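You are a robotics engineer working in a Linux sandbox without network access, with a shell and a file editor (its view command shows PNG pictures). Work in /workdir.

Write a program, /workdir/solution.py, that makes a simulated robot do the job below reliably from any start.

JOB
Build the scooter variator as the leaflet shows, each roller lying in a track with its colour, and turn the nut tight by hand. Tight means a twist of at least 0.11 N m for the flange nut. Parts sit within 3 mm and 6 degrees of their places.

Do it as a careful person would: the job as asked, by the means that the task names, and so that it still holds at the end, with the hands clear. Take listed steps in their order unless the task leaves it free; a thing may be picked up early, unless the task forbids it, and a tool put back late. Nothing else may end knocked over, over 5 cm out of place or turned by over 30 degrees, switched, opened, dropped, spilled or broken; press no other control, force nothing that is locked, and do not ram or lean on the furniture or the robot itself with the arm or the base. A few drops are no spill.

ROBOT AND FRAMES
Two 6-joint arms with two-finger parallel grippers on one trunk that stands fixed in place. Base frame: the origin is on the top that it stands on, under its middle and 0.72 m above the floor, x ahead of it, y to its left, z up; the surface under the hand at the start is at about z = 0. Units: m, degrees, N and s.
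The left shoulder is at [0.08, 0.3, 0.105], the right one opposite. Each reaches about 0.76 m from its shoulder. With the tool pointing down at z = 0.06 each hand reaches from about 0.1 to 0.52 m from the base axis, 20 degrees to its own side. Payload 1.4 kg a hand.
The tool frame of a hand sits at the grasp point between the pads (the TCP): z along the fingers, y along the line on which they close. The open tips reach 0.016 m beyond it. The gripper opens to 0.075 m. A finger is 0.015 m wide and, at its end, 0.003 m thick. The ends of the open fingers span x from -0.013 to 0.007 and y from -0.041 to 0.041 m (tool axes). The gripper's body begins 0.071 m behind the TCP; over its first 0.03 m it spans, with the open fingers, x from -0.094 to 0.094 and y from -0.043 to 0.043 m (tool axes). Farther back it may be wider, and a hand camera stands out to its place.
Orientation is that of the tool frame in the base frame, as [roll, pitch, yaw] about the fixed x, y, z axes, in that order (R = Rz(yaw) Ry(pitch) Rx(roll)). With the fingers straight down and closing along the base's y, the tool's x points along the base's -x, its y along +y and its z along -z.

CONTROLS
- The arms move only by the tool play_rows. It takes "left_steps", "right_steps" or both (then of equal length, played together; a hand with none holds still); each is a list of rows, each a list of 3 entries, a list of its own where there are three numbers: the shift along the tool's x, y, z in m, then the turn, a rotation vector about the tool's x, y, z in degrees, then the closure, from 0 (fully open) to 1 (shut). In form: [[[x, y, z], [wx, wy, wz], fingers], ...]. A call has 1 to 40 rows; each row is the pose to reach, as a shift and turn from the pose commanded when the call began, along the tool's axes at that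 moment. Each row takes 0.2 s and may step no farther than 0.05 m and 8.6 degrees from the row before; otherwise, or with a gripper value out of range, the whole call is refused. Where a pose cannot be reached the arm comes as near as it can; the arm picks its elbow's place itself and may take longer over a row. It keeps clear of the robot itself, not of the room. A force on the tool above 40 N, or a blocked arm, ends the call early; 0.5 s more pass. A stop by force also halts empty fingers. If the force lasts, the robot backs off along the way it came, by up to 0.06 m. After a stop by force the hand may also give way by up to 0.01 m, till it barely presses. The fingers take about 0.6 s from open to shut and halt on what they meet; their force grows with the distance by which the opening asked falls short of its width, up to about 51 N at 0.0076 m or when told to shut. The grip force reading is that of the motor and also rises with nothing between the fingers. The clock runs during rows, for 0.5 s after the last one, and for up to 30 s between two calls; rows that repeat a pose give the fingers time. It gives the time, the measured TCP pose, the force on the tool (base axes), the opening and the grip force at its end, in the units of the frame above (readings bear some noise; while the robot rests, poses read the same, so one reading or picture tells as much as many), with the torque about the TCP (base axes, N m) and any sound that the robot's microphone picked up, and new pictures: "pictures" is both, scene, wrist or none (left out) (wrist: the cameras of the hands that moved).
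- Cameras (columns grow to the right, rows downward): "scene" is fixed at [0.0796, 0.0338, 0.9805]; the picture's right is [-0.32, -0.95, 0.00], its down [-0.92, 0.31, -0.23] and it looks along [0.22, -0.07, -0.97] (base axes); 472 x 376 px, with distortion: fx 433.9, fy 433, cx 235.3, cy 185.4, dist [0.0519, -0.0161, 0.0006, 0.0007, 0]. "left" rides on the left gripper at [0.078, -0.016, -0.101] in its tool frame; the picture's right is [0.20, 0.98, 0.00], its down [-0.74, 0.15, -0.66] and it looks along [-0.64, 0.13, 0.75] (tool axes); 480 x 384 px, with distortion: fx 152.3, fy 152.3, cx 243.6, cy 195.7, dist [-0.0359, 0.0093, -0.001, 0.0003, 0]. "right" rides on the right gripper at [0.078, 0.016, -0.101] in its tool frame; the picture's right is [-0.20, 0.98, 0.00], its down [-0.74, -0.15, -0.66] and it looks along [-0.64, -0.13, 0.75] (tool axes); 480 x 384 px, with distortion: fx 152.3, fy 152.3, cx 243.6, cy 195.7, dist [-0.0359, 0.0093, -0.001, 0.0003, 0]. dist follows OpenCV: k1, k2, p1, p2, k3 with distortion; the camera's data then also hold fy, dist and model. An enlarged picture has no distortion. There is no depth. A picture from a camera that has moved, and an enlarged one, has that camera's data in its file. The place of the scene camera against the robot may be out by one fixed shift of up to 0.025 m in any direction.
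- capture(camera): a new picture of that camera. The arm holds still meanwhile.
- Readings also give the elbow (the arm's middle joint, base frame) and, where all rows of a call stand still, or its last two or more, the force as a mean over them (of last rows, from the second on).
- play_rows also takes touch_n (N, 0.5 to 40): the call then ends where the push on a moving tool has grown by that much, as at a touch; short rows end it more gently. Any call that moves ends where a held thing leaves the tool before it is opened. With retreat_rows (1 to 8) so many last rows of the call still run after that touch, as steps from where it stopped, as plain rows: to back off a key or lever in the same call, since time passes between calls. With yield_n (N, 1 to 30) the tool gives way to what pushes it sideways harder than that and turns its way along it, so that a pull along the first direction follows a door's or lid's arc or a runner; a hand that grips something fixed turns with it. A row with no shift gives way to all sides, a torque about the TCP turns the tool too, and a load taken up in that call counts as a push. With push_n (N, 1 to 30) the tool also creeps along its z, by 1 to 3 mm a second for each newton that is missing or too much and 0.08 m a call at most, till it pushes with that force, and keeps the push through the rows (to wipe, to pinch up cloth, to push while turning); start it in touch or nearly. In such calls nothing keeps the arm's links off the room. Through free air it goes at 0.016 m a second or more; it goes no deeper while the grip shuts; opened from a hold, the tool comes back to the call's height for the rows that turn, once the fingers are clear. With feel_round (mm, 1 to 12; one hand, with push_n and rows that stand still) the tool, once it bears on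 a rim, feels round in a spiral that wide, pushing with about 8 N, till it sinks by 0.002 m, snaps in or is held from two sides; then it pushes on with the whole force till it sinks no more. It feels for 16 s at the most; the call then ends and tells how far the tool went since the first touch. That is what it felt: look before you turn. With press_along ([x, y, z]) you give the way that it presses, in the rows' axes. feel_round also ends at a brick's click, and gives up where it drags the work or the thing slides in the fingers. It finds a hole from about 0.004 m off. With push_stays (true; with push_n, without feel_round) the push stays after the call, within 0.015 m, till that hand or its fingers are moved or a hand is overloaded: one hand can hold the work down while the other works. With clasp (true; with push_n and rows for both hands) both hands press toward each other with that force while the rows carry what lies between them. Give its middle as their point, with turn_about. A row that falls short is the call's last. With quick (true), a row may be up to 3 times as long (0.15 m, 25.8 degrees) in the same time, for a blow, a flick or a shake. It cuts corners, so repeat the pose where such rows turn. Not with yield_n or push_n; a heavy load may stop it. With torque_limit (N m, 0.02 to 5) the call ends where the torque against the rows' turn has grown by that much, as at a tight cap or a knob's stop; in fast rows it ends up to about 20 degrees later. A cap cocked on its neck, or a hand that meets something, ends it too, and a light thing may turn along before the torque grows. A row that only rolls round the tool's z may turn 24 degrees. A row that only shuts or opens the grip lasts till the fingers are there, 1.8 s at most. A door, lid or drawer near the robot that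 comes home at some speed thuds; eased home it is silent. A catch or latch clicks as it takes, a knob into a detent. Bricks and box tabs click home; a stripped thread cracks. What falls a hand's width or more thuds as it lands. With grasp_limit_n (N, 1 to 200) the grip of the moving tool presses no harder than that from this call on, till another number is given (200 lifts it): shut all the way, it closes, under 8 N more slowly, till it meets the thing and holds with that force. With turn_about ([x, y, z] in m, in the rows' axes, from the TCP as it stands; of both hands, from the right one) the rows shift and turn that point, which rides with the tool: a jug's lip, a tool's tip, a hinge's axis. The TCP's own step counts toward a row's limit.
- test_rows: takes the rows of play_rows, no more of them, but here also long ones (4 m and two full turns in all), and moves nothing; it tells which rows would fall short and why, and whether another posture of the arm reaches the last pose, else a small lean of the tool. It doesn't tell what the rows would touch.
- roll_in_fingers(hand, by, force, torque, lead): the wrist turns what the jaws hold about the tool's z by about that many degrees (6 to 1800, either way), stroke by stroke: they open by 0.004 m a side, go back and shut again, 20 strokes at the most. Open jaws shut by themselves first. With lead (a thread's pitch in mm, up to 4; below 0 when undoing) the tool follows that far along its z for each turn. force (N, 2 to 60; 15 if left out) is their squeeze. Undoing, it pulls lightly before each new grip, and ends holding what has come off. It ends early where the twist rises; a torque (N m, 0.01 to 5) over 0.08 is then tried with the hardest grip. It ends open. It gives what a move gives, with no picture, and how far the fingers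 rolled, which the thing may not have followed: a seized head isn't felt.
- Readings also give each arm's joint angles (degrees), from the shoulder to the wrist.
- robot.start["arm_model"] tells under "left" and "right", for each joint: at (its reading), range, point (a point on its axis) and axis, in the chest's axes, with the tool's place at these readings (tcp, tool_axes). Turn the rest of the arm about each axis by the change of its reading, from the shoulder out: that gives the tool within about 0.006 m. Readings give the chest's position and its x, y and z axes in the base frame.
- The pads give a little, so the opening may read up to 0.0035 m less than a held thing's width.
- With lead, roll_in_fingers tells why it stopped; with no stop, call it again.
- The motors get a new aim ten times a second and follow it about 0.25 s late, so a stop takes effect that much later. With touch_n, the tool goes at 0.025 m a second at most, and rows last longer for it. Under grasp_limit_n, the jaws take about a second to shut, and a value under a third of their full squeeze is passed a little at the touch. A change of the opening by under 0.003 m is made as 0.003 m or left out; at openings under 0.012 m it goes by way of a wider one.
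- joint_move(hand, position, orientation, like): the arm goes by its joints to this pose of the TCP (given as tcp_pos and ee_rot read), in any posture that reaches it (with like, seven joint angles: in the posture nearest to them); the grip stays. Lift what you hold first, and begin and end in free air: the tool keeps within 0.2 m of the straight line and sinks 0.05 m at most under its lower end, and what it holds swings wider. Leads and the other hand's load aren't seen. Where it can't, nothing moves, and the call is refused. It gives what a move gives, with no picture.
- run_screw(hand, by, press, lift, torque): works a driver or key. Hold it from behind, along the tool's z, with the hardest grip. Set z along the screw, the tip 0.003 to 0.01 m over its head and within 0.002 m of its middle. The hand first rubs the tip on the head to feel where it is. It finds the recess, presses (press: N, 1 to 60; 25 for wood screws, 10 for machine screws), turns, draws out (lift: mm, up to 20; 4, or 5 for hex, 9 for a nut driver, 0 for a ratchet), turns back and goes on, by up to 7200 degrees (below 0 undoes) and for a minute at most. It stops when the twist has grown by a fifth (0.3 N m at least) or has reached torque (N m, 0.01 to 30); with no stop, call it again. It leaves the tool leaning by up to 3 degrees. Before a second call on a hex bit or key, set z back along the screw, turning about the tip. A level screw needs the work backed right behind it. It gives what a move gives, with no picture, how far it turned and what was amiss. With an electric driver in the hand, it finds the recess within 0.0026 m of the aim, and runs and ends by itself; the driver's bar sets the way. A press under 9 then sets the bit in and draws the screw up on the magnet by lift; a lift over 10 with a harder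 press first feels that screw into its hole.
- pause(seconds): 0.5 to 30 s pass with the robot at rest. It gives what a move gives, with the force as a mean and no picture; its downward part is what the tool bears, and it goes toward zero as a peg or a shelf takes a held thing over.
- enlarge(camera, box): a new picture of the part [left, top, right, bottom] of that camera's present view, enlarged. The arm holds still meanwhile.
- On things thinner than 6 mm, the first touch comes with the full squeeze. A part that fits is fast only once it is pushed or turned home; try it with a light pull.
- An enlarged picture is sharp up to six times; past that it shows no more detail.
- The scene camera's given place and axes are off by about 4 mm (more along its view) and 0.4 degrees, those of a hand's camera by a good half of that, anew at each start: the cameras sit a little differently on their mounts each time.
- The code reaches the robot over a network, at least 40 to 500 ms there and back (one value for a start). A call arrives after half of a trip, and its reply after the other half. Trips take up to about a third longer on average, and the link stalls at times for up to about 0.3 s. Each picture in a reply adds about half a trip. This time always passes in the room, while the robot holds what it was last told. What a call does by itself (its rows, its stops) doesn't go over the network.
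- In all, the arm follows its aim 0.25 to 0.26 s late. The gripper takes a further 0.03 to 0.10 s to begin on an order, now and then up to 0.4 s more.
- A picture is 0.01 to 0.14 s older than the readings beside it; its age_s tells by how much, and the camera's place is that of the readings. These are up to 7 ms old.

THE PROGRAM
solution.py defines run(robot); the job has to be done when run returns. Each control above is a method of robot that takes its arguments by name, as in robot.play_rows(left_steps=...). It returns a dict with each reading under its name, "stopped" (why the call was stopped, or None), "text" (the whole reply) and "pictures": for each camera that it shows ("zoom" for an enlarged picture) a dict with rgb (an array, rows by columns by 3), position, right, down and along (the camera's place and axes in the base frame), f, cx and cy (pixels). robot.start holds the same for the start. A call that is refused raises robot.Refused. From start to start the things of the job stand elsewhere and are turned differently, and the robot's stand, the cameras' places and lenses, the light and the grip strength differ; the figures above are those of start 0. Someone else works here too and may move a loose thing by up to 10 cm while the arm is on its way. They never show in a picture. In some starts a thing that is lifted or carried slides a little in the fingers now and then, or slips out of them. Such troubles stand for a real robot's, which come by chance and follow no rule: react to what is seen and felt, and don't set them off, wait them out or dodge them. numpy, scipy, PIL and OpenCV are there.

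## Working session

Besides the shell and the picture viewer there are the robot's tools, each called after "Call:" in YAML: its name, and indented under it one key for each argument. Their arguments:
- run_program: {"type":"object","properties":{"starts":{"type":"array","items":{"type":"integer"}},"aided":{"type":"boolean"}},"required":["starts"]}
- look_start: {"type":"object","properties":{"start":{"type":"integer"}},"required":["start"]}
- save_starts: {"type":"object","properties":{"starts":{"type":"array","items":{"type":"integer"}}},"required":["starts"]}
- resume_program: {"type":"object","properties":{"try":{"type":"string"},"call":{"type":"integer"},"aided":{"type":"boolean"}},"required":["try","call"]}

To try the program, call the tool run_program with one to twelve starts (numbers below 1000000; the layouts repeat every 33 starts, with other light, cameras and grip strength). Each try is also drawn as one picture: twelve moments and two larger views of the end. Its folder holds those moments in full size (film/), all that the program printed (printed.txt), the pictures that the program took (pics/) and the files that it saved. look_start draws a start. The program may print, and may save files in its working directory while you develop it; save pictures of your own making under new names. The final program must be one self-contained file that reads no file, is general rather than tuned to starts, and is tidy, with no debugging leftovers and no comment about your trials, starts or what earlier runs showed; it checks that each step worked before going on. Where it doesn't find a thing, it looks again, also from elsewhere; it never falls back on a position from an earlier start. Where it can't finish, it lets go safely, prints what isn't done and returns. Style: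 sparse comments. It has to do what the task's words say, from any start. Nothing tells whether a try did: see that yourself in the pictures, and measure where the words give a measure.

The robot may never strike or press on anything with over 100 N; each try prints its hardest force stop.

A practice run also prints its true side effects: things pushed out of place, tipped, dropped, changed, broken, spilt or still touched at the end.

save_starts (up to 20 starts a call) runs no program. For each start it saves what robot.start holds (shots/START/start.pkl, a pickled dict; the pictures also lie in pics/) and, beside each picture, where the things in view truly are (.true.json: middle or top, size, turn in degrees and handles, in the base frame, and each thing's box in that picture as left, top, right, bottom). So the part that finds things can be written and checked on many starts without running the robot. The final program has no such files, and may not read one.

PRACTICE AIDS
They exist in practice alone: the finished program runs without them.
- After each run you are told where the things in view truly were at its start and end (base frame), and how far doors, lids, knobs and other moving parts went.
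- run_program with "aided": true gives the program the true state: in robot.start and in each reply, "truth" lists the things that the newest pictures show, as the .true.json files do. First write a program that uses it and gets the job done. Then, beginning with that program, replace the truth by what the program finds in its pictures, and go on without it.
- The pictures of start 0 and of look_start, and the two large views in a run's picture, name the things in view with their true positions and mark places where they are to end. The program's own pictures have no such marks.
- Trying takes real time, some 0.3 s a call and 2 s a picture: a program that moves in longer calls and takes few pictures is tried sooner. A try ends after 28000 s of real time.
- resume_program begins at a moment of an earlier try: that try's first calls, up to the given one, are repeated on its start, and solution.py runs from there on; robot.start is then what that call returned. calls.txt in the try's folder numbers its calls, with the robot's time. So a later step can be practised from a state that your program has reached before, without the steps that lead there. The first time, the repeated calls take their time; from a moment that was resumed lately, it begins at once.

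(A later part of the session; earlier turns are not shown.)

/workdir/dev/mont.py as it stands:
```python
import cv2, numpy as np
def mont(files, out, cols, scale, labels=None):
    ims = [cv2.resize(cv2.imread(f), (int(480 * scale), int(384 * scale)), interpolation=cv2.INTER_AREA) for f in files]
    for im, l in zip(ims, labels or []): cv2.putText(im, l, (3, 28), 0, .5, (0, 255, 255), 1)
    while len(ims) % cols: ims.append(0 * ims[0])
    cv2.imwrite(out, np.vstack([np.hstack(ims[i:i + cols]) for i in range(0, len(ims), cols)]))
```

Call:
run_program:
  starts: [580]

```text
start 580: the program ran to its end; ended at 5858 s after 2795 calls; force stops 0; side effects: none; picture: runs/069_start580/film.png
truly, at the start (base frame, m): long steel sleeve middle [0.266, -0.075, 0.019], turned -136.0 degrees; red roller middle [0.238, 0.345, 0.019], turned 167.0 degrees; red roller middle [0.225, 0.292, 0.019], turned 167.0 degrees; red roller middle [0.213, 0.238, 0.019], turned 167.0 degrees; green roller middle [0.336, 0.408, 0.019], turned -178.0 degrees; green roller middle [0.339, 0.353, 0.019], turned -178.0 degrees; green roller middle [0.341, 0.298, 0.019], turned -178.0 degrees; notched ramp plate middle [0.383, -0.181, 0.006], turned -160.0 degrees; white slide piece middle [0.408, 0.002, 0.009], turned 168.0 degrees; white slide piece middle [0.522, -0.102, 0.009], turned 36.0 degrees; white slide piece middle [0.574, -0.096, 0.009], turned -46.0 degrees; short black spacer middle [0.329, -0.324, 0.004], turned -175.0 degrees; flange nut middle [0.253, -0.016, 0.006], turned -121.0 degrees; grooved roller strip middle [0.338, 0.353, 0.006], turned -88.0 degrees; grooved roller strip middle [0.225, 0.292, 0.006], turned -103.0 degrees; leaflet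 middle [0.581, 0.174, 0.133], turned -104.0 degrees
truly, at the end (base frame, m): notched ramp plate middle [0.295, 0.1, 0.068], turned -90.0 degrees; white slide piece middle [0.317, 0.138, 0.067], turned 60.0 degrees; white slide piece middle [0.574, -0.096, 0.009], turned -46.0 degrees; short black spacer middle [0.329, -0.324, 0.004], turned -175.0 degrees; grooved roller strip middle [0.225, 0.292, 0.006], turned -103.0 degrees; grooved roller strip middle [0.338, 0.353, 0.006], turned -88.0 degrees
Setback: the sleeve slipped
Setback: no slide piece is to be seen
Setback: no slide piece is to be seen
Setback: the slide piece is not where it was
Setback: no slide piece is to be seen
Setback: the slide piece is not where it was
Setback: no slide piece is to be seen
Setback: no slide piece is to be seen
Setback: the slide piece is out of reach
Setback: the slide piece is out of reach
Setback: the slide piece is out of reach
Setback: no slide piece is to be seen
Setback: no slide piece is to be seen
Setback: the slide piece is not where it was
Setback: no slide piece is to be seen
Setback: the slide piece is not where it was
Setback: the slide piece is out of reach
Setback: the slide piece is out of reach
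Setback: no slide piece is to be seen
Setback: the slide piece is not where it was
Setback: the slide piece is out of reach
Setback: no slide piece is to be seen
Setback: no slide piece is to be seen
Setback: no slide piece is to be seen
Setback: no slide piece is to be seen
Setback: no slide piece is to be seen
Stopped: no slide piece is to be seen. Not done: fit 1 x slide piece, fit 1 x spacer, fit 1 x nut, tighten the nut
```

```bash
cd /workdir && head -120 runs/069_start580/log.txt | cut -c1-170; ls runs/068_start580/pics | head -80; cat dev/lib.py; cat dev/ck.py
```

```text
fit 0 other share 0.87 n 160 moved [-3.65 -1.69  5.4   0.18  0.47 -0.06]
fit 1 other share 0.97 n 196 moved [-0.08  0.03 -0.97 -0.   -0.27  0.03]
fit 2 other share 0.95 n 167 moved [-1.08 -0.01  0.31 -0.22  0.04  0.08]
fit 3 other share 0.98 n 200 moved [ 0.39  0.02 -0.87  0.02 -0.13 -0.06]
fit 4 fixture share 0.69 n 573 moved [ 2.47 10.47 -7.05 -0.7   1.72  4.87]
fit 5 fixture share 0.32 n 267 moved [ 3.19 -0.47  0.36 -1.06 -1.22  2.3 ]
fit 6 fixture share 0.40 n 339 moved [-7.7   2.56 -3.99 -0.76  0.71  4.62]
fit 7 fixture share 0.36 n 311 moved [ 1.2  -0.02 -1.91 -2.2   0.17  0.65]
fit 8 fixture share 0.45 n 374 moved [ 0.88  3.29 -2.02 -0.47  2.71 -1.51]
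fit 9 fixture share 0.22 n 212 moved [-6.66 -2.14  4.81  1.77  1.2   0.45]
fit 10 fixture share 0.32 n 466 moved [-19.8    7.47 -15.78   2.96   2.08   1.54]
fit 11 fixture share 0.70 n 655 moved [-29.28  10.71  -1.     0.26   1.42   5.54]
fit 12 fixture share 0.78 n 1064 moved [-4.81  1.42  1.6   0.32  0.28  0.32]
fit 13 fixture share 0.69 n 706 moved [-0.55 -1.36  0.37 -0.48  0.11  0.12]
fit 14 fixture share 0.76 n 1034 moved [ 1.65  0.58  0.04 -0.17 -0.09  0.12]
fit 15 fixture share 0.78 n 1127 moved [ 0.85 -1.7   1.48 -0.38 -0.18  0.16]
fit 16 fixture share 0.77 n 917 moved [ 0.43 -1.71  0.69 -0.16 -0.24 -0.09]
fit 17 fixture share 0.79 n 1084 moved [ 0.46 -1.56 -0.73  0.2   0.14  0.86]
fit 18 fixture share 0.82 n 1146 moved [-7.23  0.12 -2.1  -0.06  0.26  0.44]
fit 19 fixture share 0.72 n 950 moved [0.25 0.7  0.12 0.21 0.31 0.26]
fit 20 fixture share 0.67 n 832 moved [ 1.56  0.37 -1.07  0.14 -0.14  0.08]
fit 21 fixture share 0.75 n 979 moved [-0.95  1.2   1.62  0.1   0.06  0.27]
fit 22 fixture share 0.79 n 1032 moved [ 1.53  0.02  1.45 -0.07 -0.28  0.11]
fit 23 fixture share 0.69 n 880 moved [ 1.7   0.14  0.01  0.02 -0.08 -0.02]
fit 24 red roller share 0.65 n 130 moved [-0.27 -5.08 -2.1   0.17  0.   -2.28]
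fit 25 red roller share 0.65 n 130 moved [ 0.62 -5.06 -2.11  0.17  0.03  7.7 ]
ident right red roller 0.65 contrast 1.00 tilt 0.0 [214.23 235.8   19.15]
fit 26 red roller share 0.70 n 140 moved [-0.56 -3.74 -1.58  0.08 -0.   -2.27]
fit 27 red roller share 0.70 n 140 moved [ 1.08 -4.46 -1.57  0.08  0.03  7.71]
ident right red roller 0.70 contrast 1.00 tilt 0.0 [225.92 288.89  19.15]
fit 28 ramp plate share 0.93 n 443 moved [-0.13 -0.66 -1.02  0.16  0.08  0.56]
fit 29 ramp plate share 0.80 n 380 moved [ 0.46 -0.39 -0.88  0.01  0.17  0.57]
ident right ramp plate 0.93 contrast 0.88 tilt 0.0 [ 387.48 -179.51    7.15]
fit 30 sleeve share 0.86 n 188 moved [-0.04 -0.64 -0.37 -1.17  0.76  0.01]
ident right sleeve 0.86 contrast 0.88 tilt 0.0 [268.98 -75.7   19.6 ]
fit 31 slide piece share 0.53 n 106 moved [ 0.09  0.01  1.4   0.59 -0.2   2.59]
fit 32 slide piece share 0.49 n 98 moved [-0.02 -0.24  0.64 -0.52  0.02 -2.41]
ident right slide piece 0.53 contrast 0.71 tilt 0.0 [285.9  -64.57   8.5 ]
fit 33 spacer share 0.36 n 66 moved [  7.54   7.74 -11.02  -1.97   2.42   0.11]
fit 34 nut share 0.30 n 60 moved [-3.55 -1.95  3.36  0.67 -1.53  2.47]
fit 35 nut share 0.27 n 55 moved [-2.85 -2.15  2.78  0.76 -1.41 10.89]
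fit 36 slide piece share 0.36 n 60 moved [ 2.25 -0.02 -1.73  0.01 -0.21 -7.55]
fit 37 slide piece share 0.33 n 55 moved [ 0.95  0.36 -1.49 -0.26 -0.35 -0.36]
fit 38 spacer share 0.41 n 76 moved [ 3.83  6.75 -6.33 -1.78  0.6   0.07]
fit 39 nut share 0.91 n 183 moved [-0.13 -0.08 -0.09  0.27  0.13  0.13]
fit 40 nut share 0.91 n 183 moved [-0.34  0.65 -0.08  0.27  0.13 10.09]
ident right nut 0.91 contrast 1.00 tilt 0.0 [255.7  -16.36   6.  ]
fit 41 slide piece share 0.27 n 47 moved [-0.15 -0.67  0.74  0.55 -0.14 -1.18]
fit 42 slide piece share 0.28 n 50 moved [-0.27 -0.75  1.06  0.56 -0.98  0.14]
fit 43 spacer share 0.96 n 184 moved [ 0.92 -0.15 -1.11  0.01  0.17  0.01]
ident right spacer 0.96 contrast 1.00 tilt 0.0 [ 334.09 -323.34    4.  ]
fit 44 slide piece share 0.81 n 165 moved [-1.82 -1.91 -2.01  0.18 -0.15 -1.59]
fit 45 slide piece share 0.81 n 165 moved [-1.46 -2.19 -2.    0.2  -0.13  8.37]
ident right slide piece 0.81 contrast 1.00 tilt 0.0 [409.81   2.18   8.5 ]
fit 46 slide piece share 0.40 n 78 moved [ -1.17 -14.4    7.86   0.63   0.01  -1.66]
fit 47 slide piece share 0.47 n 97 moved [ 1.58  8.51  4.39 -0.42 -0.18 -1.58]
fit 48 slide piece share 0.40 n 72 moved [ 0.45 -0.69 -0.43 -0.08  0.    1.2 ]
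fit 49 slide piece share 0.35 n 63 moved [ 1.57 -1.26 -0.38 -0.51  0.01 -8.54]
fit 50 slide piece share 0.28 n 47 moved [ 3.7  -0.38 -1.79  0.77  0.36 -3.53]
fit 51 slide piece share 0.21 n 42 moved [-2.24 -2.17 -1.39  0.74  0.38 -6.06]
fit 52 slide piece share 0.75 n 92 moved [ 3.03 -0.84 -1.63 -0.17  0.09  6.32]
fit 53 slide piece share 0.75 n 92 moved [ 2.85 -1.36 -1.63 -0.15  0.07 -3.63]
ident right slide piece 0.75 contrast 0.94 tilt 0.0 [ 523.94 -100.5     8.5 ]
fit 54 slide piece share 0.50 n 89 moved [ 0.39 -1.85  1.13  0.58 -1.87  1.96]
fit 55 slide piece share 0.50 n 88 moved [-0.46 -1.16  1.26  0.54 -1.91 -8.05]
ident right slide piece 0.50 contrast 0.71 tilt 0.0 [220.81 153.81   8.5 ]
fit 56 slide piece share 0.32 n 58 moved [  0.02   0.86   0.45  -0.6    0.56 -10.64]
fit 57 slide piece share 0.31 n 55 moved [-6.43 -5.18  6.21  1.13 -0.15 -5.72]
fit 58 slide piece share 0.28 n 51 moved [-0.89 -1.3  -0.88 -0.05  0.44 -5.48]
fit 59 slide piece share 0.27 n 48 moved [-1.57 -0.66  0.94  1.59  0.45  0.24]
fit 60 slide piece share 0.16 n 25 moved [-0.27 -0.45  0.58 -0.13 -0.14 -1.23]
fit 61 slide piece share 0.16 n 21 moved [-1.18  1.03  1.33 -0.2   0.21 12.32]
fit 62 slide piece share 0.44 n 91 moved [ 1.36  3.92  3.47 -0.3   0.65 -5.97]
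fit 63 slide piece share 0.45 n 89 moved [ -0.45 -11.74   6.47   0.66   0.24  -5.65]
fit 64 slide piece share 0.34 n 60 moved [-0.03  0.38  0.59  1.75 -1.62 -1.61]
fit 65 slide piece share 0.32 n 59 moved [ 0.56 -2.36 -1.54 -1.71  1.01  5.49]
fit 66 slide piece share 0.24 n 32 moved [ 4.46 18.63 -4.06 -0.34 -0.89  2.76]
fit 67 slide piece share 0.43 n 64 moved [-5.44  6.73 -4.93  0.99 -0.45 -7.8 ]
fit 68 red roller share 0.54 n 105 moved [-9.76  0.16 -4.2   0.26 -0.75  0.08]
fit 69 red roller share 0.53 n 102 moved [-3.48 -0.65  1.25  0.32  0.23  6.68]
ident right red roller 0.54 contrast 0.60 tilt 0.0 [  24.72 -564.22   19.15]
fit 70 red roller share 0.81 n 170 moved [-0.17  0.11 -0.22  0.05 -0.01 -2.33]
fit 71 red roller share 0.83 n 174 moved [-0.34 -0.53 -0.23  0.04 -0.    7.63]
ident left red roller 0.83 contrast 1.00 tilt 0.0 [238.44 347.16  19.15]
fit 72 green roller share 0.81 n 169 moved [ 1.04  0.7  -1.2  -0.02  0.1   2.66]
fit 73 green roller share 0.70 n 146 moved [ 2.26  0.49 -2.05  0.64  0.23 -6.34]
ident left green roller 0.81 contrast 1.00 tilt 0.0 [338.44 355.29  19.15]
fit 74 green roller share 0.52 n 97 moved [-1.85 -0.24  2.63  0.55 -0.24 -2.85]
fit 75 green roller share 0.78 n 145 moved [ 1.18  0.26 -1.45  0.03  0.14  2.72]
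ident left green roller 0.78 contrast 1.00 tilt 0.0 [340.62 300.7   19.15]
fit 76 green roller share 0.79 n 165 moved [ 0.55  0.44 -0.66  0.03  0.05  2.6 ]
fit 77 green roller share 0.74 n 154 moved [ 3.27  1.31 -2.8   1.09  0.3  -5.97]
ident left green roller 0.79 contrast 1.00 tilt 0.0 [336.11 409.99  19.15]
fit 78 slide piece share 0.25 n 41 moved [ 4.15 -1.48 -2.27  0.71  0.19 -6.39]
fit 79 slide piece share 0.18 n 32 moved [ 3.65  1.39 -2.15 -0.34 -0.   -5.17]
fit 80 slide piece share 0.16 n 29 moved [-0.63  0.1   0.21  0.05  0.08 10.21]
fit 81 slide piece share 0.18 n 33 moved [-1.19 -0.65  1.8  -0.05 -0.01 19.76]
fit 82 slide piece share 0.40 n 66 moved [-0.59 -1.3   2.04  0.79 -0.46  0.39]
fit 83 slide piece share 0.41 n 68 moved [-0.83 -1.18  2.03  0.63 -0.41 -9.58]
fit 84 slide piece share 0.21 n 37 moved [ 1.1   0.36 -0.49  0.95 -0.65 -5.75]
fit 85 slide piece share 0.23 n 42 moved [ 0.29 -1.87 -0.82  0.1   0.54 -3.77]
fit 86 slide piece share 0.45 n 80 moved [ 0.99  5.2  -2.83 -1.23  0.62  0.64]
fit 87 slide piece share 0.33 n 59 moved [ 0.69  0.94 -0.69  0.23 -0.38  1.64]
fit 88 slide piece share 0.36 n 65 moved [ 0.99 -1.54 -1.2  -0.54  0.42 -1.3 ]
fit 89 slide piece share 0.40 n 70 moved [ 0.14 -0.35  0.83  1.44 -2.48 -1.07]
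fit 90 slide piece share 0.23 n 34 moved [-1.75 -0.25  0.63 -0.06 -0.13 -4.37]
fit 91 slide piece share 0.28 n 42 moved [ 1.18  0.01 -1.24  0.53 -0.11 -6.32]
fit 92 slide piece share 0.18 n 32 moved [ 4.41  5.07 -1.99 -0.56  0.3   5.36]
fit 93 slide piece share 0.14 n 25 moved [ 9.02  7.01 -4.17 -0.54  0.2  -4.97]
fit 94 slide piece share 0.15 n 27 moved [-0.11 -0.71 -0.    0.25 -0.25  5.56]
fit 95 slide piece share 0.13 n 25 moved [-0.94  0.66 -0.77 -0.22 -0.01  4.8 ]
fit 96 slide piece share 0.12 n 21 moved [  7.57   7.84  -3.91  -0.34   0.49 -12.19]
fit 97 slide piece share 0.15 n 27 moved [  2.69   2.7   -1.31  -0.27  -0.03 -10.34]
fit 98 slide piece share 0.25 n 44 moved [  5.7   -0.39  -1.93  -0.76  -0.04 -25.18]
fit 99 slide piece share 0.23 n 41 moved [  4.92   2.4   -2.57  -0.8   -0.03 -16.43]
fit 100 slide piece share 0.28 n 40 moved [-0.44 -0.96  0.37 -0.   -0.3   0.5 ]
fit 101 slide piece share 0.24 n 36 moved [ 0.34 -1.15  0.2   0.01 -0.12  6.12]
dots [ 7.   -7.    8.   -6.    6.73 -8.71] ['slide piece']
CHECK calls 162 built 0 cpu 35
plan sleeve 1.7 left lean 0.0 tilt 0.0
000_left.json
000_left.png
000_right.json
000_right.png
000_scene.json
000_scene.png
006_zoom.json
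006_zoom.png
008_zoom.json
008_zoom.png
014_zoom.json
014_zoom.png
016_zoom.json
016_zoom.png
023_scene.json
023_scene.png
025_right.json
025_right.png
026_zoom.json
026_zoom.png
032_zoom.json
032_zoom.png
034_left.json
034_left.png
037_zoom.json
037_zoom.png
040_zoom.json
040_zoom.png
043_zoom.json
043_zoom.png
046_zoom.json
046_zoom.png
049_zoom.json
049_zoom.png
052_zoom.json
052_zoom.png
058_zoom.json
058_zoom.png
059_right.json
059_right.png
062_zoom.json
062_zoom.png
064_zoom.json
064_zoom.png
067_zoom.json
067_zoom.png
069_zoom.json
069_zoom.png
072_zoom.json
072_zoom.png
074_zoom.json
074_zoom.png
105_right.json
105_right.png
106_zoom.json
106_zoom.png
107_zoom.json
107_zoom.png
108_zoom.json
108_zoom.png
109_zoom.json
109_zoom.png
110_zoom.json
110_zoom.png
112_zoom.json
112_zoom.png
113_zoom.json
113_zoom.png
114_zoom.json
114_zoom.png
115_zoom.json
115_zoom.png
116_zoom.json
116_zoom.png
117_zoom.json
117_zoom.png
118_zoom.json
118_zoom.png
119_zoom.json
119_zoom.png
import glob,pickle,sys,json,os
sys.path.insert(0,'/workdir/dev')
from mont import mont
for _f in sorted(glob.glob('/workdir/src/*.py')): exec(compile(open(_f).read(),_f,'exec'))
np.set_printoptions(precision=3,suppress=True,linewidth=170)
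def overlay(pic,items,scale=2,crop=None,flip=True,gamma=.7):
    im=cv2.resize(((pic.rgb/255).clip(0,1)**gamma*255).astype(np.uint8),None,fx=scale,fy=scale,interpolation=cv2.INTER_CUBIC)
    for it in items:
        shape,T=it[:2]; bl=it[2] if len(it)>2 else ()
        P,N=pic.outline(shape,T,bl)
        if not len(P): continue
        uv=pic.project(apply(T,P)); _,o,w=pic.match(shape,T,bl,1.5)
        for p,oo,ww in zip(uv,o,w):
            cv2.circle(im,tuple(np.round(((p+.5)*scale-.5)*16).astype(int)),20,(255,255,0) if ww>.1 and abs(oo)<1 else (255,0,255),-1,cv2.LINE_AA,4)
    if crop is not None:
        c,h=crop; c=np.clip(np.array(c)*scale,h*scale,np.array(im.shape[1::-1])-h*scale).astype(int); h=int(h*scale); im=im[c[1]-h:c[1]+h,c[0]-h:c[0]+h]
    return np.ascontiguousarray(im[::-1,::-1]) if flip else im
def calibrate(build,p,free,obs,rounds=(4,3,2,2,1.5),fixedpose=False,sig=1.5):
    """obs: list of dict(pic,T,prior,cov,bl). Alternates pose fits with a Schur step on the sizes."""
    p=dict(p);p0=dict(p)
    for reach in rounds:
        counts=[]; orig=Shape._samples
        def rec(self,l):
            t=orig(self,l); counts.append(t); return t
        Shape._samples=rec; S=build(p); alt=[]
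        for k in free:
            it=iter(counts); Shape._samples=lambda self,l: next(it); alt.append(build({**p,k:p[k]+.01}))
        Shape._samples=orig
        H=np.eye(len(free))/sig**2; g=np.array([p0[k]-p[k] for k in free])/sig**2; res=[]
        for o in obs:
            f=Fit([o['pic']],S,o['T'],o['prior'],o['cov'],o.get('bl',()),reach); o['T']=T=f.pose; o['fit']=f; pic=o['pic']
            P,N=pic.outline(S,T,o.get('bl',())); 
            if not len(P): continue
            J,off,w=pic.match(S,T,o.get('bl',()),reach); eye=inverse(T)[:3,3]; allP=S.edges(eye)[0]
            from scipy.spatial import cKDTree
            idx=cKDTree(allP).query(P)[1]
            B=np.array([((a.edges(eye)[0][idx]-P)*J[:,:3]).sum(1)/.01 for a in alt]).T
            w=w/.5**2; A=J.T@(J*w[:,None])+np.linalg.inv(o['cov']); C=J.T@(B*w[:,None]); gp=J.T@(w*off)+np.linalg.inv(o['cov'])@between(T,o['prior'])
            H+=B.T@(B*w[:,None])-C.T@np.linalg.solve(A,C); g+=B.T@(w*off)-C.T@np.linalg.solve(A,gp); res.append(np.sqrt((w*off**2).sum()/(w.sum()+1e-9)))
        d=np.linalg.solve(H,g)
        for k,x in zip(free,d): p[k]=float(p[k]+x)
    sd=np.sqrt(np.diag(np.linalg.inv(H)))
    print('rms',np.mean(res).round(2),'share',np.round([o['fit'].share for o in obs],2))
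    print(', '.join(f'{k}={p[k]:.2f}'+(f'(±{s:.1f})' if s>.15 else '') for k,s in zip(free,sd)))
    return p
def finger0(side):
    s=Shape(1)
    s.hull([[x,side*y,z] for x,y,z in [(7,0,16),(-4,0,16),(7,2.5,16),(-4,2.5,16),(7,0,-65),(-75,0,-65),(7,8,-8),(-25,8,-8)]])
    s.hull([[x,side*y,z] for x,y,z in [(7,0,-8),(-25,0,-8),(7,8,-8),(-25,8,-8),(7,0,-65),(-90,0,-65),(7,35,-65),(-90,35,-65)]])
    return s
def readT(r,h): return pose(Rotation.from_euler('xyz',r[h+'_ee_rot'],degrees=True).as_matrix(),r[h+'_tcp_pos'])
exec(open('/workdir/dev/lib.py').read())
import os,time
run=None
_w=open('/workdir/dev/wrap.py').read().replace('Fit.__init__ = _init','')
exec(_w[:_w.index('_run = run')])
def dbg(*a): print(*a)
def load(r,c=None):
    cs=sorted(int(f[:-4]) for f in os.listdir(f'/workdir/runs/{r}/ck'))
    c=max(x for x in cs if c is None or x<=c); print('checkpoint',c)
    return restore(open(f'/workdir/runs/{r}/ck/{c}.pkl','rb').read(),None)
```

```bash
cd /workdir && cat src/20_vision.py src/15_models.py; cat src/40_room.py
```

```text
# ---------------------------------------------------------------- pictures

class Picture:
    """An undistorted picture. Points are given in its camera's frame."""

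    def __init__(self, data, gains=1.0):
        self.focal = np.array([data["f"], data.get("fy", data["f"])], float)
        self.centre = np.array([data["cx"], data["cy"]], float)
        self.stated = pose(rigid([data["right"], data["down"], data["along"]]), data["position"])
        rgb = np.ascontiguousarray(data["rgb"], np.uint8)
        if data.get("dist") is not None:
            K = np.array([[self.focal[0], 0, self.centre[0]], [0, self.focal[1], self.centre[1]], [0, 0, 1]])
            dist = np.array(data["dist"], float)
            grid = cv2.initUndistortRectifyMap(K, dist, None, K, rgb.shape[1::-1], cv2.CV_32FC1)
            rgb = cv2.remap(rgb, *grid, cv2.INTER_CUBIC, borderMode=cv2.BORDER_REPLICATE)
        self.size = np.array(rgb.shape[1::-1])
        self.rgb = cv2.GaussianBlur(rgb * np.float32(gains), (0, 0), 0.8)
        self.slopes = [cv2.Sobel(self.rgb, -1, 1 - i, i, scale=1 / 8) for i in (0, 1)]
        self.grain = max(0.25, float(np.percentile(norm(self.slopes[0]), 40)))
        self.channels = {}

    def balance(self):
        """Gains that turn the brightest fifth of the picture, paper and walls, to a warm white."""
        level = self.rgb.mean(-1)
        gains = [1.03, 1, 0.92] / np.median(self.rgb[level >= np.percentile(level, 80)], 0)
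        return gains / gains.mean()

    def project(self, points):
        return points[..., :2] / np.maximum(points[..., 2:], 1e-4) * self.focal + self.centre

    def rays(self, pixels):
        xy = (np.asarray(pixels, float) - self.centre) / self.focal
        return np.concatenate([xy, np.ones_like(xy[..., :1])], -1)

    def inside(self, pixels, margin=3):
        return ((pixels > margin) & (pixels < self.size - 1 - margin)).all(-1)

    @staticmethod
    def sample(image, pixels):
        grid = pixels.reshape(len(pixels), -1, 2).astype(np.float32)
        values = cv2.remap(image, grid[..., 0], grid[..., 1], cv2.INTER_LINEAR, borderMode=cv2.BORDER_REPLICATE)
        return values.reshape(pixels.shape[:-1] + image.shape[2:])

    def colours(self, points):
        return self.sample(self.rgb, self.project(points))

    def channel(self, k):
        """Half-size map of how well edges with the k-th of eight directions show."""
        if k not in self.channels:
            c, s = np.cos(k * np.pi / 8), np.sin(k * np.pi / 8)
            gx, gy = self.slopes
            clear = norm(gx * c + gy * s) - 1.5 * norm(gx * s - gy * c) - 1.5 * self.grain
            clear = np.clip(clear / (5 * self.grain), 0, 1).astype(np.float32)
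            self.channels[k] = cv2.GaussianBlur(cv2.dilate(clear, np.ones((3, 3))), (0, 0), 1.5)[::2, ::2]
        return self.channels[k]

    def outline(self, shape, T, blockers=()):
        """The visible edge points of a shape at T, with their normals in the picture."""
        eye = inverse(T)[:3, 3]
        points, tangents = shape.edges(eye)
        seen = apply(T, points)
        pixels = self.project(seen)
        along = self.project(seen + 0.1 * MM * tangents @ T[:3, :3].T) - pixels
        keep = self.inside(pixels) & (seen[:, 2] > 0.02) & (norm(along) * seen[:, 2] > 0.025 * MM * self.focal[0])
        keep[keep] = ~shape.hides(eye, points[keep], -0.2 * MM)
        for other, U, grow in blockers:
            back = inverse(U)
            keep[keep] = ~other.hides(back[:3, 3], apply(back, seen[keep]), grow)
        return points[keep], unit(along[keep])[:, ::-1] * [1, -1]

    def contrast(self, shape, T):
        """The share of a shape's silhouette along which it differs from what lies around."""
        seen = apply(T, shape.edges(inverse(T)[:3, 3])[0])
        corners = cv2.convexHull(self.project(seen).astype(np.float32))[:, 0]
        corners = np.vstack([corners, corners[:1]])
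        run = np.r_[0, norm(np.diff(corners, axis=0)).cumsum()]
        rim = np.stack([np.interp(np.linspace(0, run[-1], 48, endpoint=False), run, c) for c in corners.T], -1)
        out = unit(rim - rim.mean(0)) * max(2, 1.8 * MM * self.focal[0] / seen[:, 2].mean())
        inner, outer = (np.log(self.sample(self.rgb, rim + k * out) + 6) for k in (-1, 1.5))
        return (norm(inner - outer) > 0.2).mean()

    def crossings(self, pixels, normals, reach):
        """Offsets and strengths of the three best edges across each normal."""
        offsets = np.arange(-np.ceil(reach) - 1, np.ceil(reach) + 1.1, 0.5)
        beside = normals[:, None, None, ::-1] * [1, -1] * np.array([-2.0, 0, 2])[:, None]
        grid = pixels[:, None, None] + offsets[:, None, None] * normals[:, None, None] + beside
        gx, gy = (self.sample(g, grid).mean(2) for g in self.slopes)
        nx, ny = normals[:, 0, None, None], normals[:, 1, None, None]
        across, along = norm(gx * nx + gy * ny), norm(gx * ny - gy * nx)
        a, b, c = across[:, :-2], across[:, 1:-1], across[:, 2:]
        peak = (b > a) & (b >= c) & (b > 2.2 * self.grain) & (b > 1.8 * along[:, 1:-1])
        where = offsets[1:-1] + 0.25 * (a - c) / np.minimum(a - 2 * b + c, -1e-6) * peak
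        strength = np.where(peak, b / self.grain, 0)
        best = np.argsort(-strength, 1)[:, :3]
        return np.take_along_axis(where, best, 1), np.take_along_axis(strength, best, 1)

    def match(self, shape, T, blockers, reach):
        """Rows of a least-squares fit: slopes by the pose, offsets of the nearest edges, weights."""
        points, normals = self.outline(shape, T, blockers)
        if not len(points):
            return np.zeros((0, 6)), np.zeros(0), np.zeros(0)
        seen = apply(T, points)
        where, strength = self.crossings(self.project(seen), normals, reach)
        worth = np.minimum(1, strength / 10) * np.minimum(1, 3 * strength / (strength[:, :1] + 1e-9))
        worth *= np.clip(1 - (where / (reach + 0.5)) ** 2, 0, 1) ** 2
        pick = np.arange(len(points)), worth.argmax(1)
        n = normals * self.focal / seen[:, 2:]
        slope = np.c_[n, -(n * seen[:, :2]).sum(1) / seen[:, 2]] @ T[:3, :3]
        return np.c_[slope, np.cross(points, slope)], where[pick], worth[pick]


class View:
    """A picture in which poses are given in the frame of a thing that it shows, so that several can be used at once."""

    def __init__(self, picture, seen, blockers):
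        self.picture, self.seen, self.blockers = picture, seen, blockers
        self.edges = np.array([picture.channel(k) for k in range(8)])

    def match(self, shape, T, blockers, reach):
        blockers = self.blockers + [(other, self.seen @ U, grow) for other, U, grow in blockers]
        return self.picture.match(shape, self.seen @ T, blockers, reach)

    def support(self, shape, T, steps):
        """How well a shape's edges show at T, shifted by each of the steps."""
        points, normals = (rows[::3] for rows in self.picture.outline(shape, self.seen @ T))
        bins = np.round(heading(normals) / 22.5).astype(int) % 8
        pixels = self.picture.project(apply(self.seen, apply(T, points) + steps[:, None]))
        u, v = np.moveaxis(np.round(pixels.clip(0, self.picture.size - 2) / 2).astype(int), -1, 0)
        return self.edges[bins, v, u].sum(1) / max(len(bins), 10)


class Fit:
    """A shape's pose in the camera's frame, refined on the edges in the pictures."""

    def __init__(self, pictures, shape, start, prior, covariance, blockers=(), reach=6):
        known, T = np.linalg.inv(covariance), start
        for r in [reach] * 3 + [max(2.5, reach / 2)] * 3 + [2.5] * 2 + [1.5] * 2:
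            rows = [p.match(shape, T, blockers, r) for p in pictures]
            J, offset, weight = (np.concatenate(c) for c in zip(*rows))
            # Errors along an edge go together, so many points count for little more than few.
            scaled = weight * min(1, 40 / (weight.sum() + 1e-9)) / 0.35 ** 2
            self.information = J.T @ (J * scaled[:, None])
            pull = J.T @ (scaled * offset) + known @ between(T, prior)
            T = T @ motion(np.linalg.solve(self.information + known, pull))
        self.pose, self.covariance = T, np.linalg.inv(self.information + known)
        self.count = int(((weight > 0.1) & (np.abs(offset) < 1)).sum())
        self.share = self.count / max(len(offset), 12)
        self.merit = self.count - 0.45 * max(len(offset), 12)

    def weight(self, noise):
        """What the fit tells, given errors of that covariance which more edges would not reduce."""
        return self.information @ np.linalg.inv(np.eye(6) + noise @ self.information)

    def fused(self, prior, covariance, radius):
        """The likeliest pose of a thing of that radius; its apparent size says little about how far off it is."""
        sight = np.r_[inverse(self.pose)[:3, 3] * 0.1 * MM / radius, 0, 0, 0]
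        weight = self.weight(spread(0.15, 0.2 * MM / radius / DEG) + np.outer(sight, sight))
        return prior @ motion(np.linalg.solve(weight + np.linalg.inv(covariance), weight @ between(prior, self.pose)))


def search(picture, shape, poses, reach, blockers=()):
    """Slides each pose across the picture by up to reach; gives (score, slid pose, pose), the best first."""
    results, channels = [], {}
    for T in poses:
        points, normals = picture.outline(shape, T, blockers)
        if len(points) < 12:
            continue
        some = np.linspace(0, len(points) - 1, min(len(points), 160)).astype(int)
        seen, normals = apply(T, points[some]), normals[some]
        depth = np.median(seen[:, 2])
        n = int(min(reach / depth * picture.focal[0], 300) / 2) + 1
        bins = np.round(np.arctan2(normals[:, 1], normals[:, 0]) / np.pi * 8).astype(int) % 8
        total = np.zeros((2 * n + 1, 2 * n + 1), np.float32)
        for (u, v), k in zip(np.round(picture.project(seen) / 2).astype(int), bins):
            if (k, n) not in channels:
                channels[k, n] = np.pad(picture.channel(k), n)
            total += channels[k, n][v:v + 2 * n + 1, u:u + 2 * n + 1]
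        v, u = np.unravel_index(total.argmax(), total.shape)
        slide = 2 * np.array([u - n, v - n]) / picture.focal * depth
        results.append((total[v, u] / max(len(seen), 30), shift(*slide) @ T, T))
    return sorted(results, key=lambda r: -r[0])


# ---------------------------------------------------------------- models, sizes in mm

TRACKS = 30 + 60 * np.arange(6)
FINS = 60 + 120 * np.arange(3)
BASE_TOP, RIB_TOP, PLATE_TOP, SHAFT_TOP = np.array([6, 52.2, 65.4, 95.1]) * MM


def fixture_shape():
    """The pulley half, clamped on its base plate around the shaft."""
    s = Shape(2)

    def bolt(x, y, top):
        s.frame = shift(x * MM, y * MM)
        s.loop(polygon(5.45, 6, top))
        s.ring(6.38, top - 5.35)
        s.hull(polygon(5.45, 6, top), polygon(5.45, 6, top - 5.35))

    for radius, z in (52.43, 58.04), (56, 57.2), (56, 36.9), (11.54, 50.2), (14.97, 49.55), (4.75, 95.1):
        s.ring(radius, z)
    for sizes in [(52.43, 56, 37, 57.2), (0, 56, 37, 42.5), (11.54, 15, 42, 49.7),
                  (0, 7, 42, 74), (0, 5.9, 74, 94), (0, 4.7, 90, 95.1)]:
        s.tube(*sizes)
    s.barrel(6.96, 53, 73)
    s.barrel(5.96, 77, 92)
    s.loop(rectangle(-80, 80, 80, 6))
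    s.hull(rectangle(-80, 80, 80, 6), rectangle(-80, 80, 80, 0))
    for x, y, _ in rectangle(-69.06, 69.06, 69.06, 0):
        bolt(x, y, 13)
    for a in TRACKS:
        s.frame = turn(Z, a)
        s.line((27.05, -7.58, 43.2), (27.05, 7.58, 43.2))
        s.line((44, -7.58, 51), (52.08, -7.58, 54.7), (52.08, 7.58, 54.7), (44, 7.58, 51))
        s.hull(rectangle(27.05, 52.08, 7.58, 43.2), rectangle(52, 52.08, 7.58, 54.7))
        for side in -1, 1:
            s.line((20, side * 9.14, 52.2), (50, side * 9.14, 52.2))
            s.line((20, side * 10.3, 52.1), (50, side * 10.3, 52.1))
            section = (8, 42), (8, 49.7), (9.14, 52.2), (10.3, 52.1), (10.3, 42)
            s.hull([(r, side * y, z) for r in (18, 51) for y, z in section])
        s.frame = s.frame @ shift(44 * MM, 0, 51 * MM) @ turn(Y, -24.7)
        s.ring(4.06, 0)
    for a in FINS:
        s.frame = turn(Z, a)
        inner, outer = 42.03, 52.63
        for y in -2, 2:
            s.line((inner, y, 51), (inner, y, 67.05), (outer, y, 67.05), (outer, y, 51))
            s.line((inner, y, 67.05), (inner, 0.34 * y, 70.2), (outer, 0.34 * y, 70.2), (outer, y, 67.05))
        s.hull(rectangle(inner, outer, 2, 42), rectangle(inner, outer, 2, 67.05), rectangle(inner, outer, 0.68, 70.2))
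        s.frame = turn(Z, a + 30)
        s.loop(rectangle(53.2, 69.1, 6.6, 61.75))
        s.hull(rectangle(53.2, 69.1, 6.6, 61.75), rectangle(53.2, 69.1, 6.6, 58))
        s.hull(rectangle(59, 69.1, 7, 58), rectangle(59, 69.1, 7, 6))
        bolt(*apply(s.frame, [63.1, 0, 0])[:2], 67.8)
    return s


def fixture_solids():
    solids = [Solid(pose(), 0, 6, half=(80, 80)), Solid(pose(), 0, 52.2, 56), Solid(pose(), 0, 58, 56, wall=3.6),
              Solid(pose(), 0, 74, 7), Solid(pose(), 0, 95.1, 6)]
    solids += [Solid(shift(*corner * MM), 0, 13, 6.4) for corner in rectangle(-69, 69, 69, 0)]
    for a in FINS:
        post = turn(Z, a + 30) @ shift(62 * MM)
        solids += [Solid(turn(Z, a) @ shift(47.3 * MM), 0, 70.2, half=(5.3, 2)),
                   Solid(post, 0, 62, half=(8.5, 7)), Solid(post, 0, 68, 7)]
    return solids


def finger_corners(side, opening):
    """Front and back edges of a finger, inside and outside, from the tip up: 4 x 4 points in mm."""
    levels = [(16, -4, 0, 3.1), (6, -14.5, 0.15, 4.9), (-10.45, -29, 1, 7.95), (-40, -57, 2.7, 19.9)]
    points = [[(6.5, inner, z), (6.5, outer, z), (back, inner + 2.5, z), (back, inner, z)]
              for z, back, inner, outer in levels]
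    return (np.array(points) + Y * opening / MM / 2) * [1, side, 1]


def finger_shape(opening):
    s = Shape(1)
    for side in -1, 1:
        c = finger_corners(side, opening)
        s.line(*c[[0, 2, 3], 1])
        s.line(*c[1:, 3])
        s.line(c[0, 0], c[0, 1])
        s.hull(*c[:3])
        s.hull(*c[2:], c[3] + 1.2 * (c[3] - c[2]))
    return s


def ring_shape(inner, outer, height, bevel):
    s = Shape(1)
    for z in 0.8, height - 0.8:
        s.ring(inner, z)
    for z in bevel, height - bevel:
        s.ring(outer, z)
    s.barrel(outer, 1.5, height - 1.5)
    s.tube(inner, outer, bevel, height - bevel)
    return s


def roller_shape():
    """Its axis is y and its origin is its middle."""
    s = Shape(1)
    s.frame = turn(X, 90)
    for side in -1, 1:
        s.ring(8.96, side * 6.1)
        s.ring(8, side * 7)
        s.ring(6.4, side * 7)
    s.barrel(8.96, -6, 6)
    s.tube(0, 8.96, -6.1, 6.1)
    s.tube(0, 8, -7, 7)
    return s


def plate_shape():
    """It has a notch at +x."""
    s = Shape(2)
    for radius, z in (13.63, 11.15), (7.03, 11.15), (14, 3.15):
        s.ring(radius, z)
    s.tube(7.03, 13.63, 3, 11.15)
    s.tube(7.03, 36.5, 0, 3.1)
    a = np.linspace(7.86, 112.14, 7) * DEG
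    rim = np.c_[50.65 * np.cos(a), 50.65 * np.sin(a), 0 * a + 3.15]
    for notch in 0, 120, 240:
        s.frame = turn(Z, notch)
        s.line(rim[0] * [1, -1, 1], (36.55, -6.92, 3.15), (37.15, 0, 3.15), (36.55, 6.92, 3.15), *rim)
        s.hull(rim, rim * [1, 1, 0], [(12, 7, 3.1), (0, 14, 3.1)])
        for rib in 30, 90:
            s.frame = turn(Z, notch + rib)
            s.loop(rectangle(16.8, 45.45, 4.4, 3.4))
    return s


def piece_shape():
    """Its slot opens toward +x."""
    def outline(back, front, half, slot, z):
        corners = [(back, half), (front, half), (front, slot), (-1.57, slot)]
        return np.array([(x, -y, z) for x, y in corners] + [(x, y, z) for x, y in corners[::-1]])

    s = Shape(1)
    top, chin = outline(-7, 7, 9.03, 2.46, 17), outline(-7, 7, 9.03, 2.46, 7.5)
    neck, knee = outline(-5.43, 7, 6.75, 2.46, 7.5), outline(-5.43, 7, 6.75, 2.46, 3.3)
    foot = outline(-4.1, 7, 5.15, 3.7, 0)
    s.loop(top)
    for level in chin, foot:
        s.line(*level[5:], *level[:3])
    for i in 0, 1, 2, 5, 6, 7:
        s.line(top[i], chin[i])
        s.line(neck[i], knee[i], foot[i])
    for block in [0, 1, 2, 3], [4, 5, 6, 7], [0, 3, 4, 7]:
        s.hull(top[block], chin[block])
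        s.hull(neck[block], knee[block], foot[block])
    return s


def nut_shape():
    """Two of its flats face along y."""
    s = Shape(1)
    shoulder, root = polygon(9.85, 6, 10.85), polygon(9.85, 6, 2.45)
    for corners in polygon(6.38, 6, 12), shoulder, root:
        s.loop(corners)
    for a, b in zip(shoulder, root):
        s.line(a, b)
    s.ring(12, 1.9)
    s.ring(6.4, 0)
    s.hull(root, shoulder, polygon(8.6, 6, 12))
    s.tube(0, 12, 0, 1.9)
    return s


# ---------------------------------------------------------------- keeping clear

# Rows of balls that cover an arm: the frame, the two ends and the radius, in mm.
ARM_BALLS = [(1, (0, 0, 160), (0, 0, 264), 49), (2, (0, 0, 40), (245, 0, 60), 43), (3, (74, 0, -10), (74, 0, 65), 41)]
TUCKED = [(-8, 22, 62), (-15, 10, 75), (-30, 30, 70)]
LEAFLET_LEAN = 26.4


def lean(tools):
    """Degrees by which each tool pose is off the vertical."""
    return np.arccos(np.clip(-tools[..., 2, 2], -1, 1)) / DEG


def finger_points(opening):
    points = []
    for side in -1, 1:
        levels = finger_corners(side, opening)
        for lower, upper, n in zip(levels, levels[1:], (3, 4, 4)):
            for front_in, front_out, back_out, back_in in np.linspace(lower, upper, n, endpoint=False):
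                count = int(min(6, (front_in[0] - back_in[0]) / 5)) + 1
                points += [*np.linspace(front_in, back_in, count), *np.linspace(front_out, back_out, count)]
        points += list(levels[-1])
    return np.array(points) * MM


def balls(frames, rows):
    centres, radii = [], []
    for frame, a, b, radius in rows:
        row = np.linspace(a, b, 2 + int(norm(np.subtract(a, b)) / radius)) * MM
        centres.append(apply(frames[frame], row))
        radii.append(np.full(len(row), radius * MM))
    return np.concatenate(centres, -2), np.concatenate(radii)


def hand_balls(arm, frames, opening, load):
    """Centres and radii of balls over the hand, its fingers and the part that they hold."""
    wide = max(19, opening / MM / 2)
    rows = [(6, (x, -wide, -82), (x, wide, -82), 26) for x in (-70, -42, -14)]
    rows += [(5, (0, 0, 0), (56, 0, 0), 36), (6, (84, -16 * arm.outward, -117), (12, 0, -122), 17)]
    centres, radii = balls(frames, rows)
    fingers = finger_points(opening)
    held = apply(load.pose, load.kind.shape.points[::4]) if load else np.zeros((0, 3))
    centres = np.concatenate([centres, apply(frames[6], np.vstack([fingers, held]))], -2)
    return centres, np.r_[radii, 0.05 * (TIP[2] - fingers[:, 2]), np.zeros(len(held))]


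def least_gaps(solids, frames, centres, radii):
    """The least distance between the solids and the arm, given the balls over its hand."""
    links, sizes = balls(frames, ARM_BALLS)
    gaps, hand = np.full(len(centres), np.inf), apply(frames[6], [[-0.02, 0, -0.07]])[:, 0]
    for solid in solids:
        gaps = np.minimum(gaps, (solid.distance(links) - sizes).min(1))
        near = solid.distance(hand) < 0.18
        if near.any():
            gaps[near] = np.minimum(gaps[near], (solid.distance(centres[near]) - radii).min(1))
    return gaps


class Room:
    """What is known to stand on the table, and the robot itself, as large as its controller takes it."""

    def __init__(self, arms):
        self.arms, self.loose, self.built = arms, [], []
        self.fixture, self.leaflet, self.strips, self.failures = None, None, [], []
        self.stand = [upright(0, 50, 50), upright(0, 100, 30), Solid(shift(z=0.1) @ turn(Y, -22), 0, 900, 21)]
        for arm in arms:
            self.stand += [Solid(arm.base @ shift(-0.009), -105, -36, 21, half=(24, 87)), Solid(arm.base, -105, 25, 35)]

    def robot(self, but=None, parked=False):
        solids = list(self.stand)
        for arm in self.arms:
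            if arm is not but:
                frames = chain(arm.base, arm.rest if parked else arm.q)
                forearm = frames[2] @ shift(z=0.045) @ turn(Y, 90)
                solids += [Solid(frames[1], -30, 320, 52), Solid(forearm, -50, 290, 55),
                           Solid(frames[6], -240, 20, 70, half=(45, 0))]
        return solids

    def things(self, skip=None, loose=True):
        solids = self.strips + [s for part in self.loose if part is not skip for s in part.solids()] if loose else []
        if self.leaflet is not None:
            solids += [Solid(self.leaflet @ turn(Y, LEAFLET_LEAN) @ shift(0.05), -5, 302, half=(54, 216))]
        if self.fixture is not None:
            inside = fixture_solids() + [s for part in self.built if part is not skip for s in part.solids()]
            solids += [s.moved(self.fixture) for s in inside]
        return solids

    def gaps(self, arm, q, opening, load=None, skip=None, parked=False):
        """For each row of joint angles, how far the arm is from the things and how far from the robot itself."""
        frames = arm.linkage().frames(q)
        centres, radii = hand_balls(arm, frames, opening, load)
        things = np.minimum((centres[..., 2] - radii).min(1), least_gaps(self.things(skip), frames, centres, radii))
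        frames = chain(arm.base, q)
        centres, radii = hand_balls(arm, frames, opening, load)
        out, axis = centres - frames[1][:, None, :3, 3], frames[1][:, None, :3, 2]
        upper_arm = (norm(out - (out * axis).sum(-1, keepdims=True).clip(0, 0.264) * axis) - radii).min(1) - 0.043
        return np.array([things, np.minimum(upper_arm, least_gaps(self.robot(arm, parked), frames, centres, radii))])

    def raised(self, arm, q, height):
        """The posture with the tool that much higher, leaning outward as far as it has to."""
        linkage = arm.linkage()
        tool = linkage.tool(q)
        across = turn(Z, q[0])[:3, 1]
        tools = pose(at=tool[:3, 3] + height * Z) @ turn(across, -np.arange(0, 61, 3)) @ pose(tool[:3, :3])
        options = linkage.joints(tools)
        free = leeway(options) > min(2, leeway(q) - 0.5)
        return options[free.argmax()] if free.any() else q

    def spare(self, arm, waypoints):
        """By how much the arm keeps clearer on a route than it should; near the ends less is asked."""
        q = np.vstack([np.linspace(a, b, 2 + int((np.abs(b - a) * [1, 1, 1, 0.6, 0.6, 0.3]).max()))
                       for a, b in zip([arm.q] + waypoints, waypoints)])
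        gaps = self.gaps(arm, q, max(arm.opening, OPEN * (1 - arm.closure)), arm.load).min(0)
        tips = apply(arm.linkage().tool(q), TIP[None])[:, 0]
        to_ends, end_gaps = tips[:, None] - tips[[0, -1]], gaps[[0, -1]]
        wanted = (np.minimum(0.7 * end_gaps, end_gaps.min()) + 0.25 * norm(to_ends)).min(1).clip(None, 0.016)
        hanging = max(0, apply(arm.load.pose, arm.load.kind.shape.points)[:, 2].max() - TIP[2]) if arm.load else 0
        lowest = tips[:, 2] - hanging
        high = (lowest[[0, -1]] + norm(to_ends[..., :2])).min(1).clip(None, 0.045)
        return min((gaps - wanted).min(), (lowest - high + 0.003).min())

    def route(self, arm, goal):
        """Waypoints from where the arm is to the goal, as low as they can safely be."""
        lifts = [(self.raised(arm, arm.q, h), self.raised(arm, goal, h)) for h in (0.02, 0.04, 0.06, 0.085, 0.11, 0.15)]
        routes = [[goal]] + [[a, b, goal] for a, _ in lifts for _, b in lifts]
        for a, b in lifts + [(arm.q, goal)]:
            for posture in TUCKED:
                tuck = [np.r_[q[0], posture, 0, q[5]] for q in (a, b)]
                routes += [[a, (tuck[0] + tuck[1]) / 2, b, goal], [a, *tuck, b, goal]]
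        best = -1, None
        for waypoints in sorted(routes, key=lambda w: self.length(arm, w)):
            spare = self.spare(arm, waypoints)
            if spare >= 0:
                return waypoints
            best = max(best, (spare, waypoints), key=lambda b: b[0])
        if best[0] < -0.008:
            raise Setback(f"the {arm.name} arm finds no clear way")
        return best[1]

    @staticmethod
    def length(arm, waypoints):
        q = np.array([arm.q] + waypoints)
        return norm(np.diff(chain(pose(), q)[-1][:, :3, 3], axis=0)).sum() + 0.0005 * np.abs(np.diff(q, axis=0)).sum()

    def costs(self, arm, tools, opening, rise, back=0.0, skip=None):
        """How awkward each tool pose is to reach from rise above and back along the fingers; infinite if impossible."""
        rounded = tools.reshape(-1, 16).round(4) + 0.0
        _, first, again = np.unique(rounded, axis=0, return_index=True, return_inverse=True)
        unique = flat(tools)[first]
        approach = np.array([unique, shift(z=rise / 2) @ unique, shift(z=rise) @ unique @ shift(z=-back)])
        q = arm.linkage().joints(approach)
        room = leeway(q).min(0)
        costs, free = np.full(len(unique), np.inf), (room > 0.6) & (lean(unique) < 55)
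        if free.any():
            things, own = np.min([self.gaps(arm, level[free], opening, skip=skip, parked=True) for level in q], 0) / MM
            crowding = 4 / room[free] + 2 / (things.clip(-0.3) + 0.5) + (12 - own).clip(0) ** 2 / 24
            costs[free] = np.where((things > -0.3) & (own > -5), crowding, np.inf)
        for T in self.failures:
            likeness = (unique[:, :3, :3] * T[:3, :3]).sum((1, 2)) * (norm(unique[:, :2, 3] - T[:2, 3]) < 0.035)
            costs += 1.5 * (likeness > 2.85) + 3 * (likeness > 2.985)
        return costs[again.ravel()].reshape(tools.shape[:-2]) + lean(tools) / 25
```

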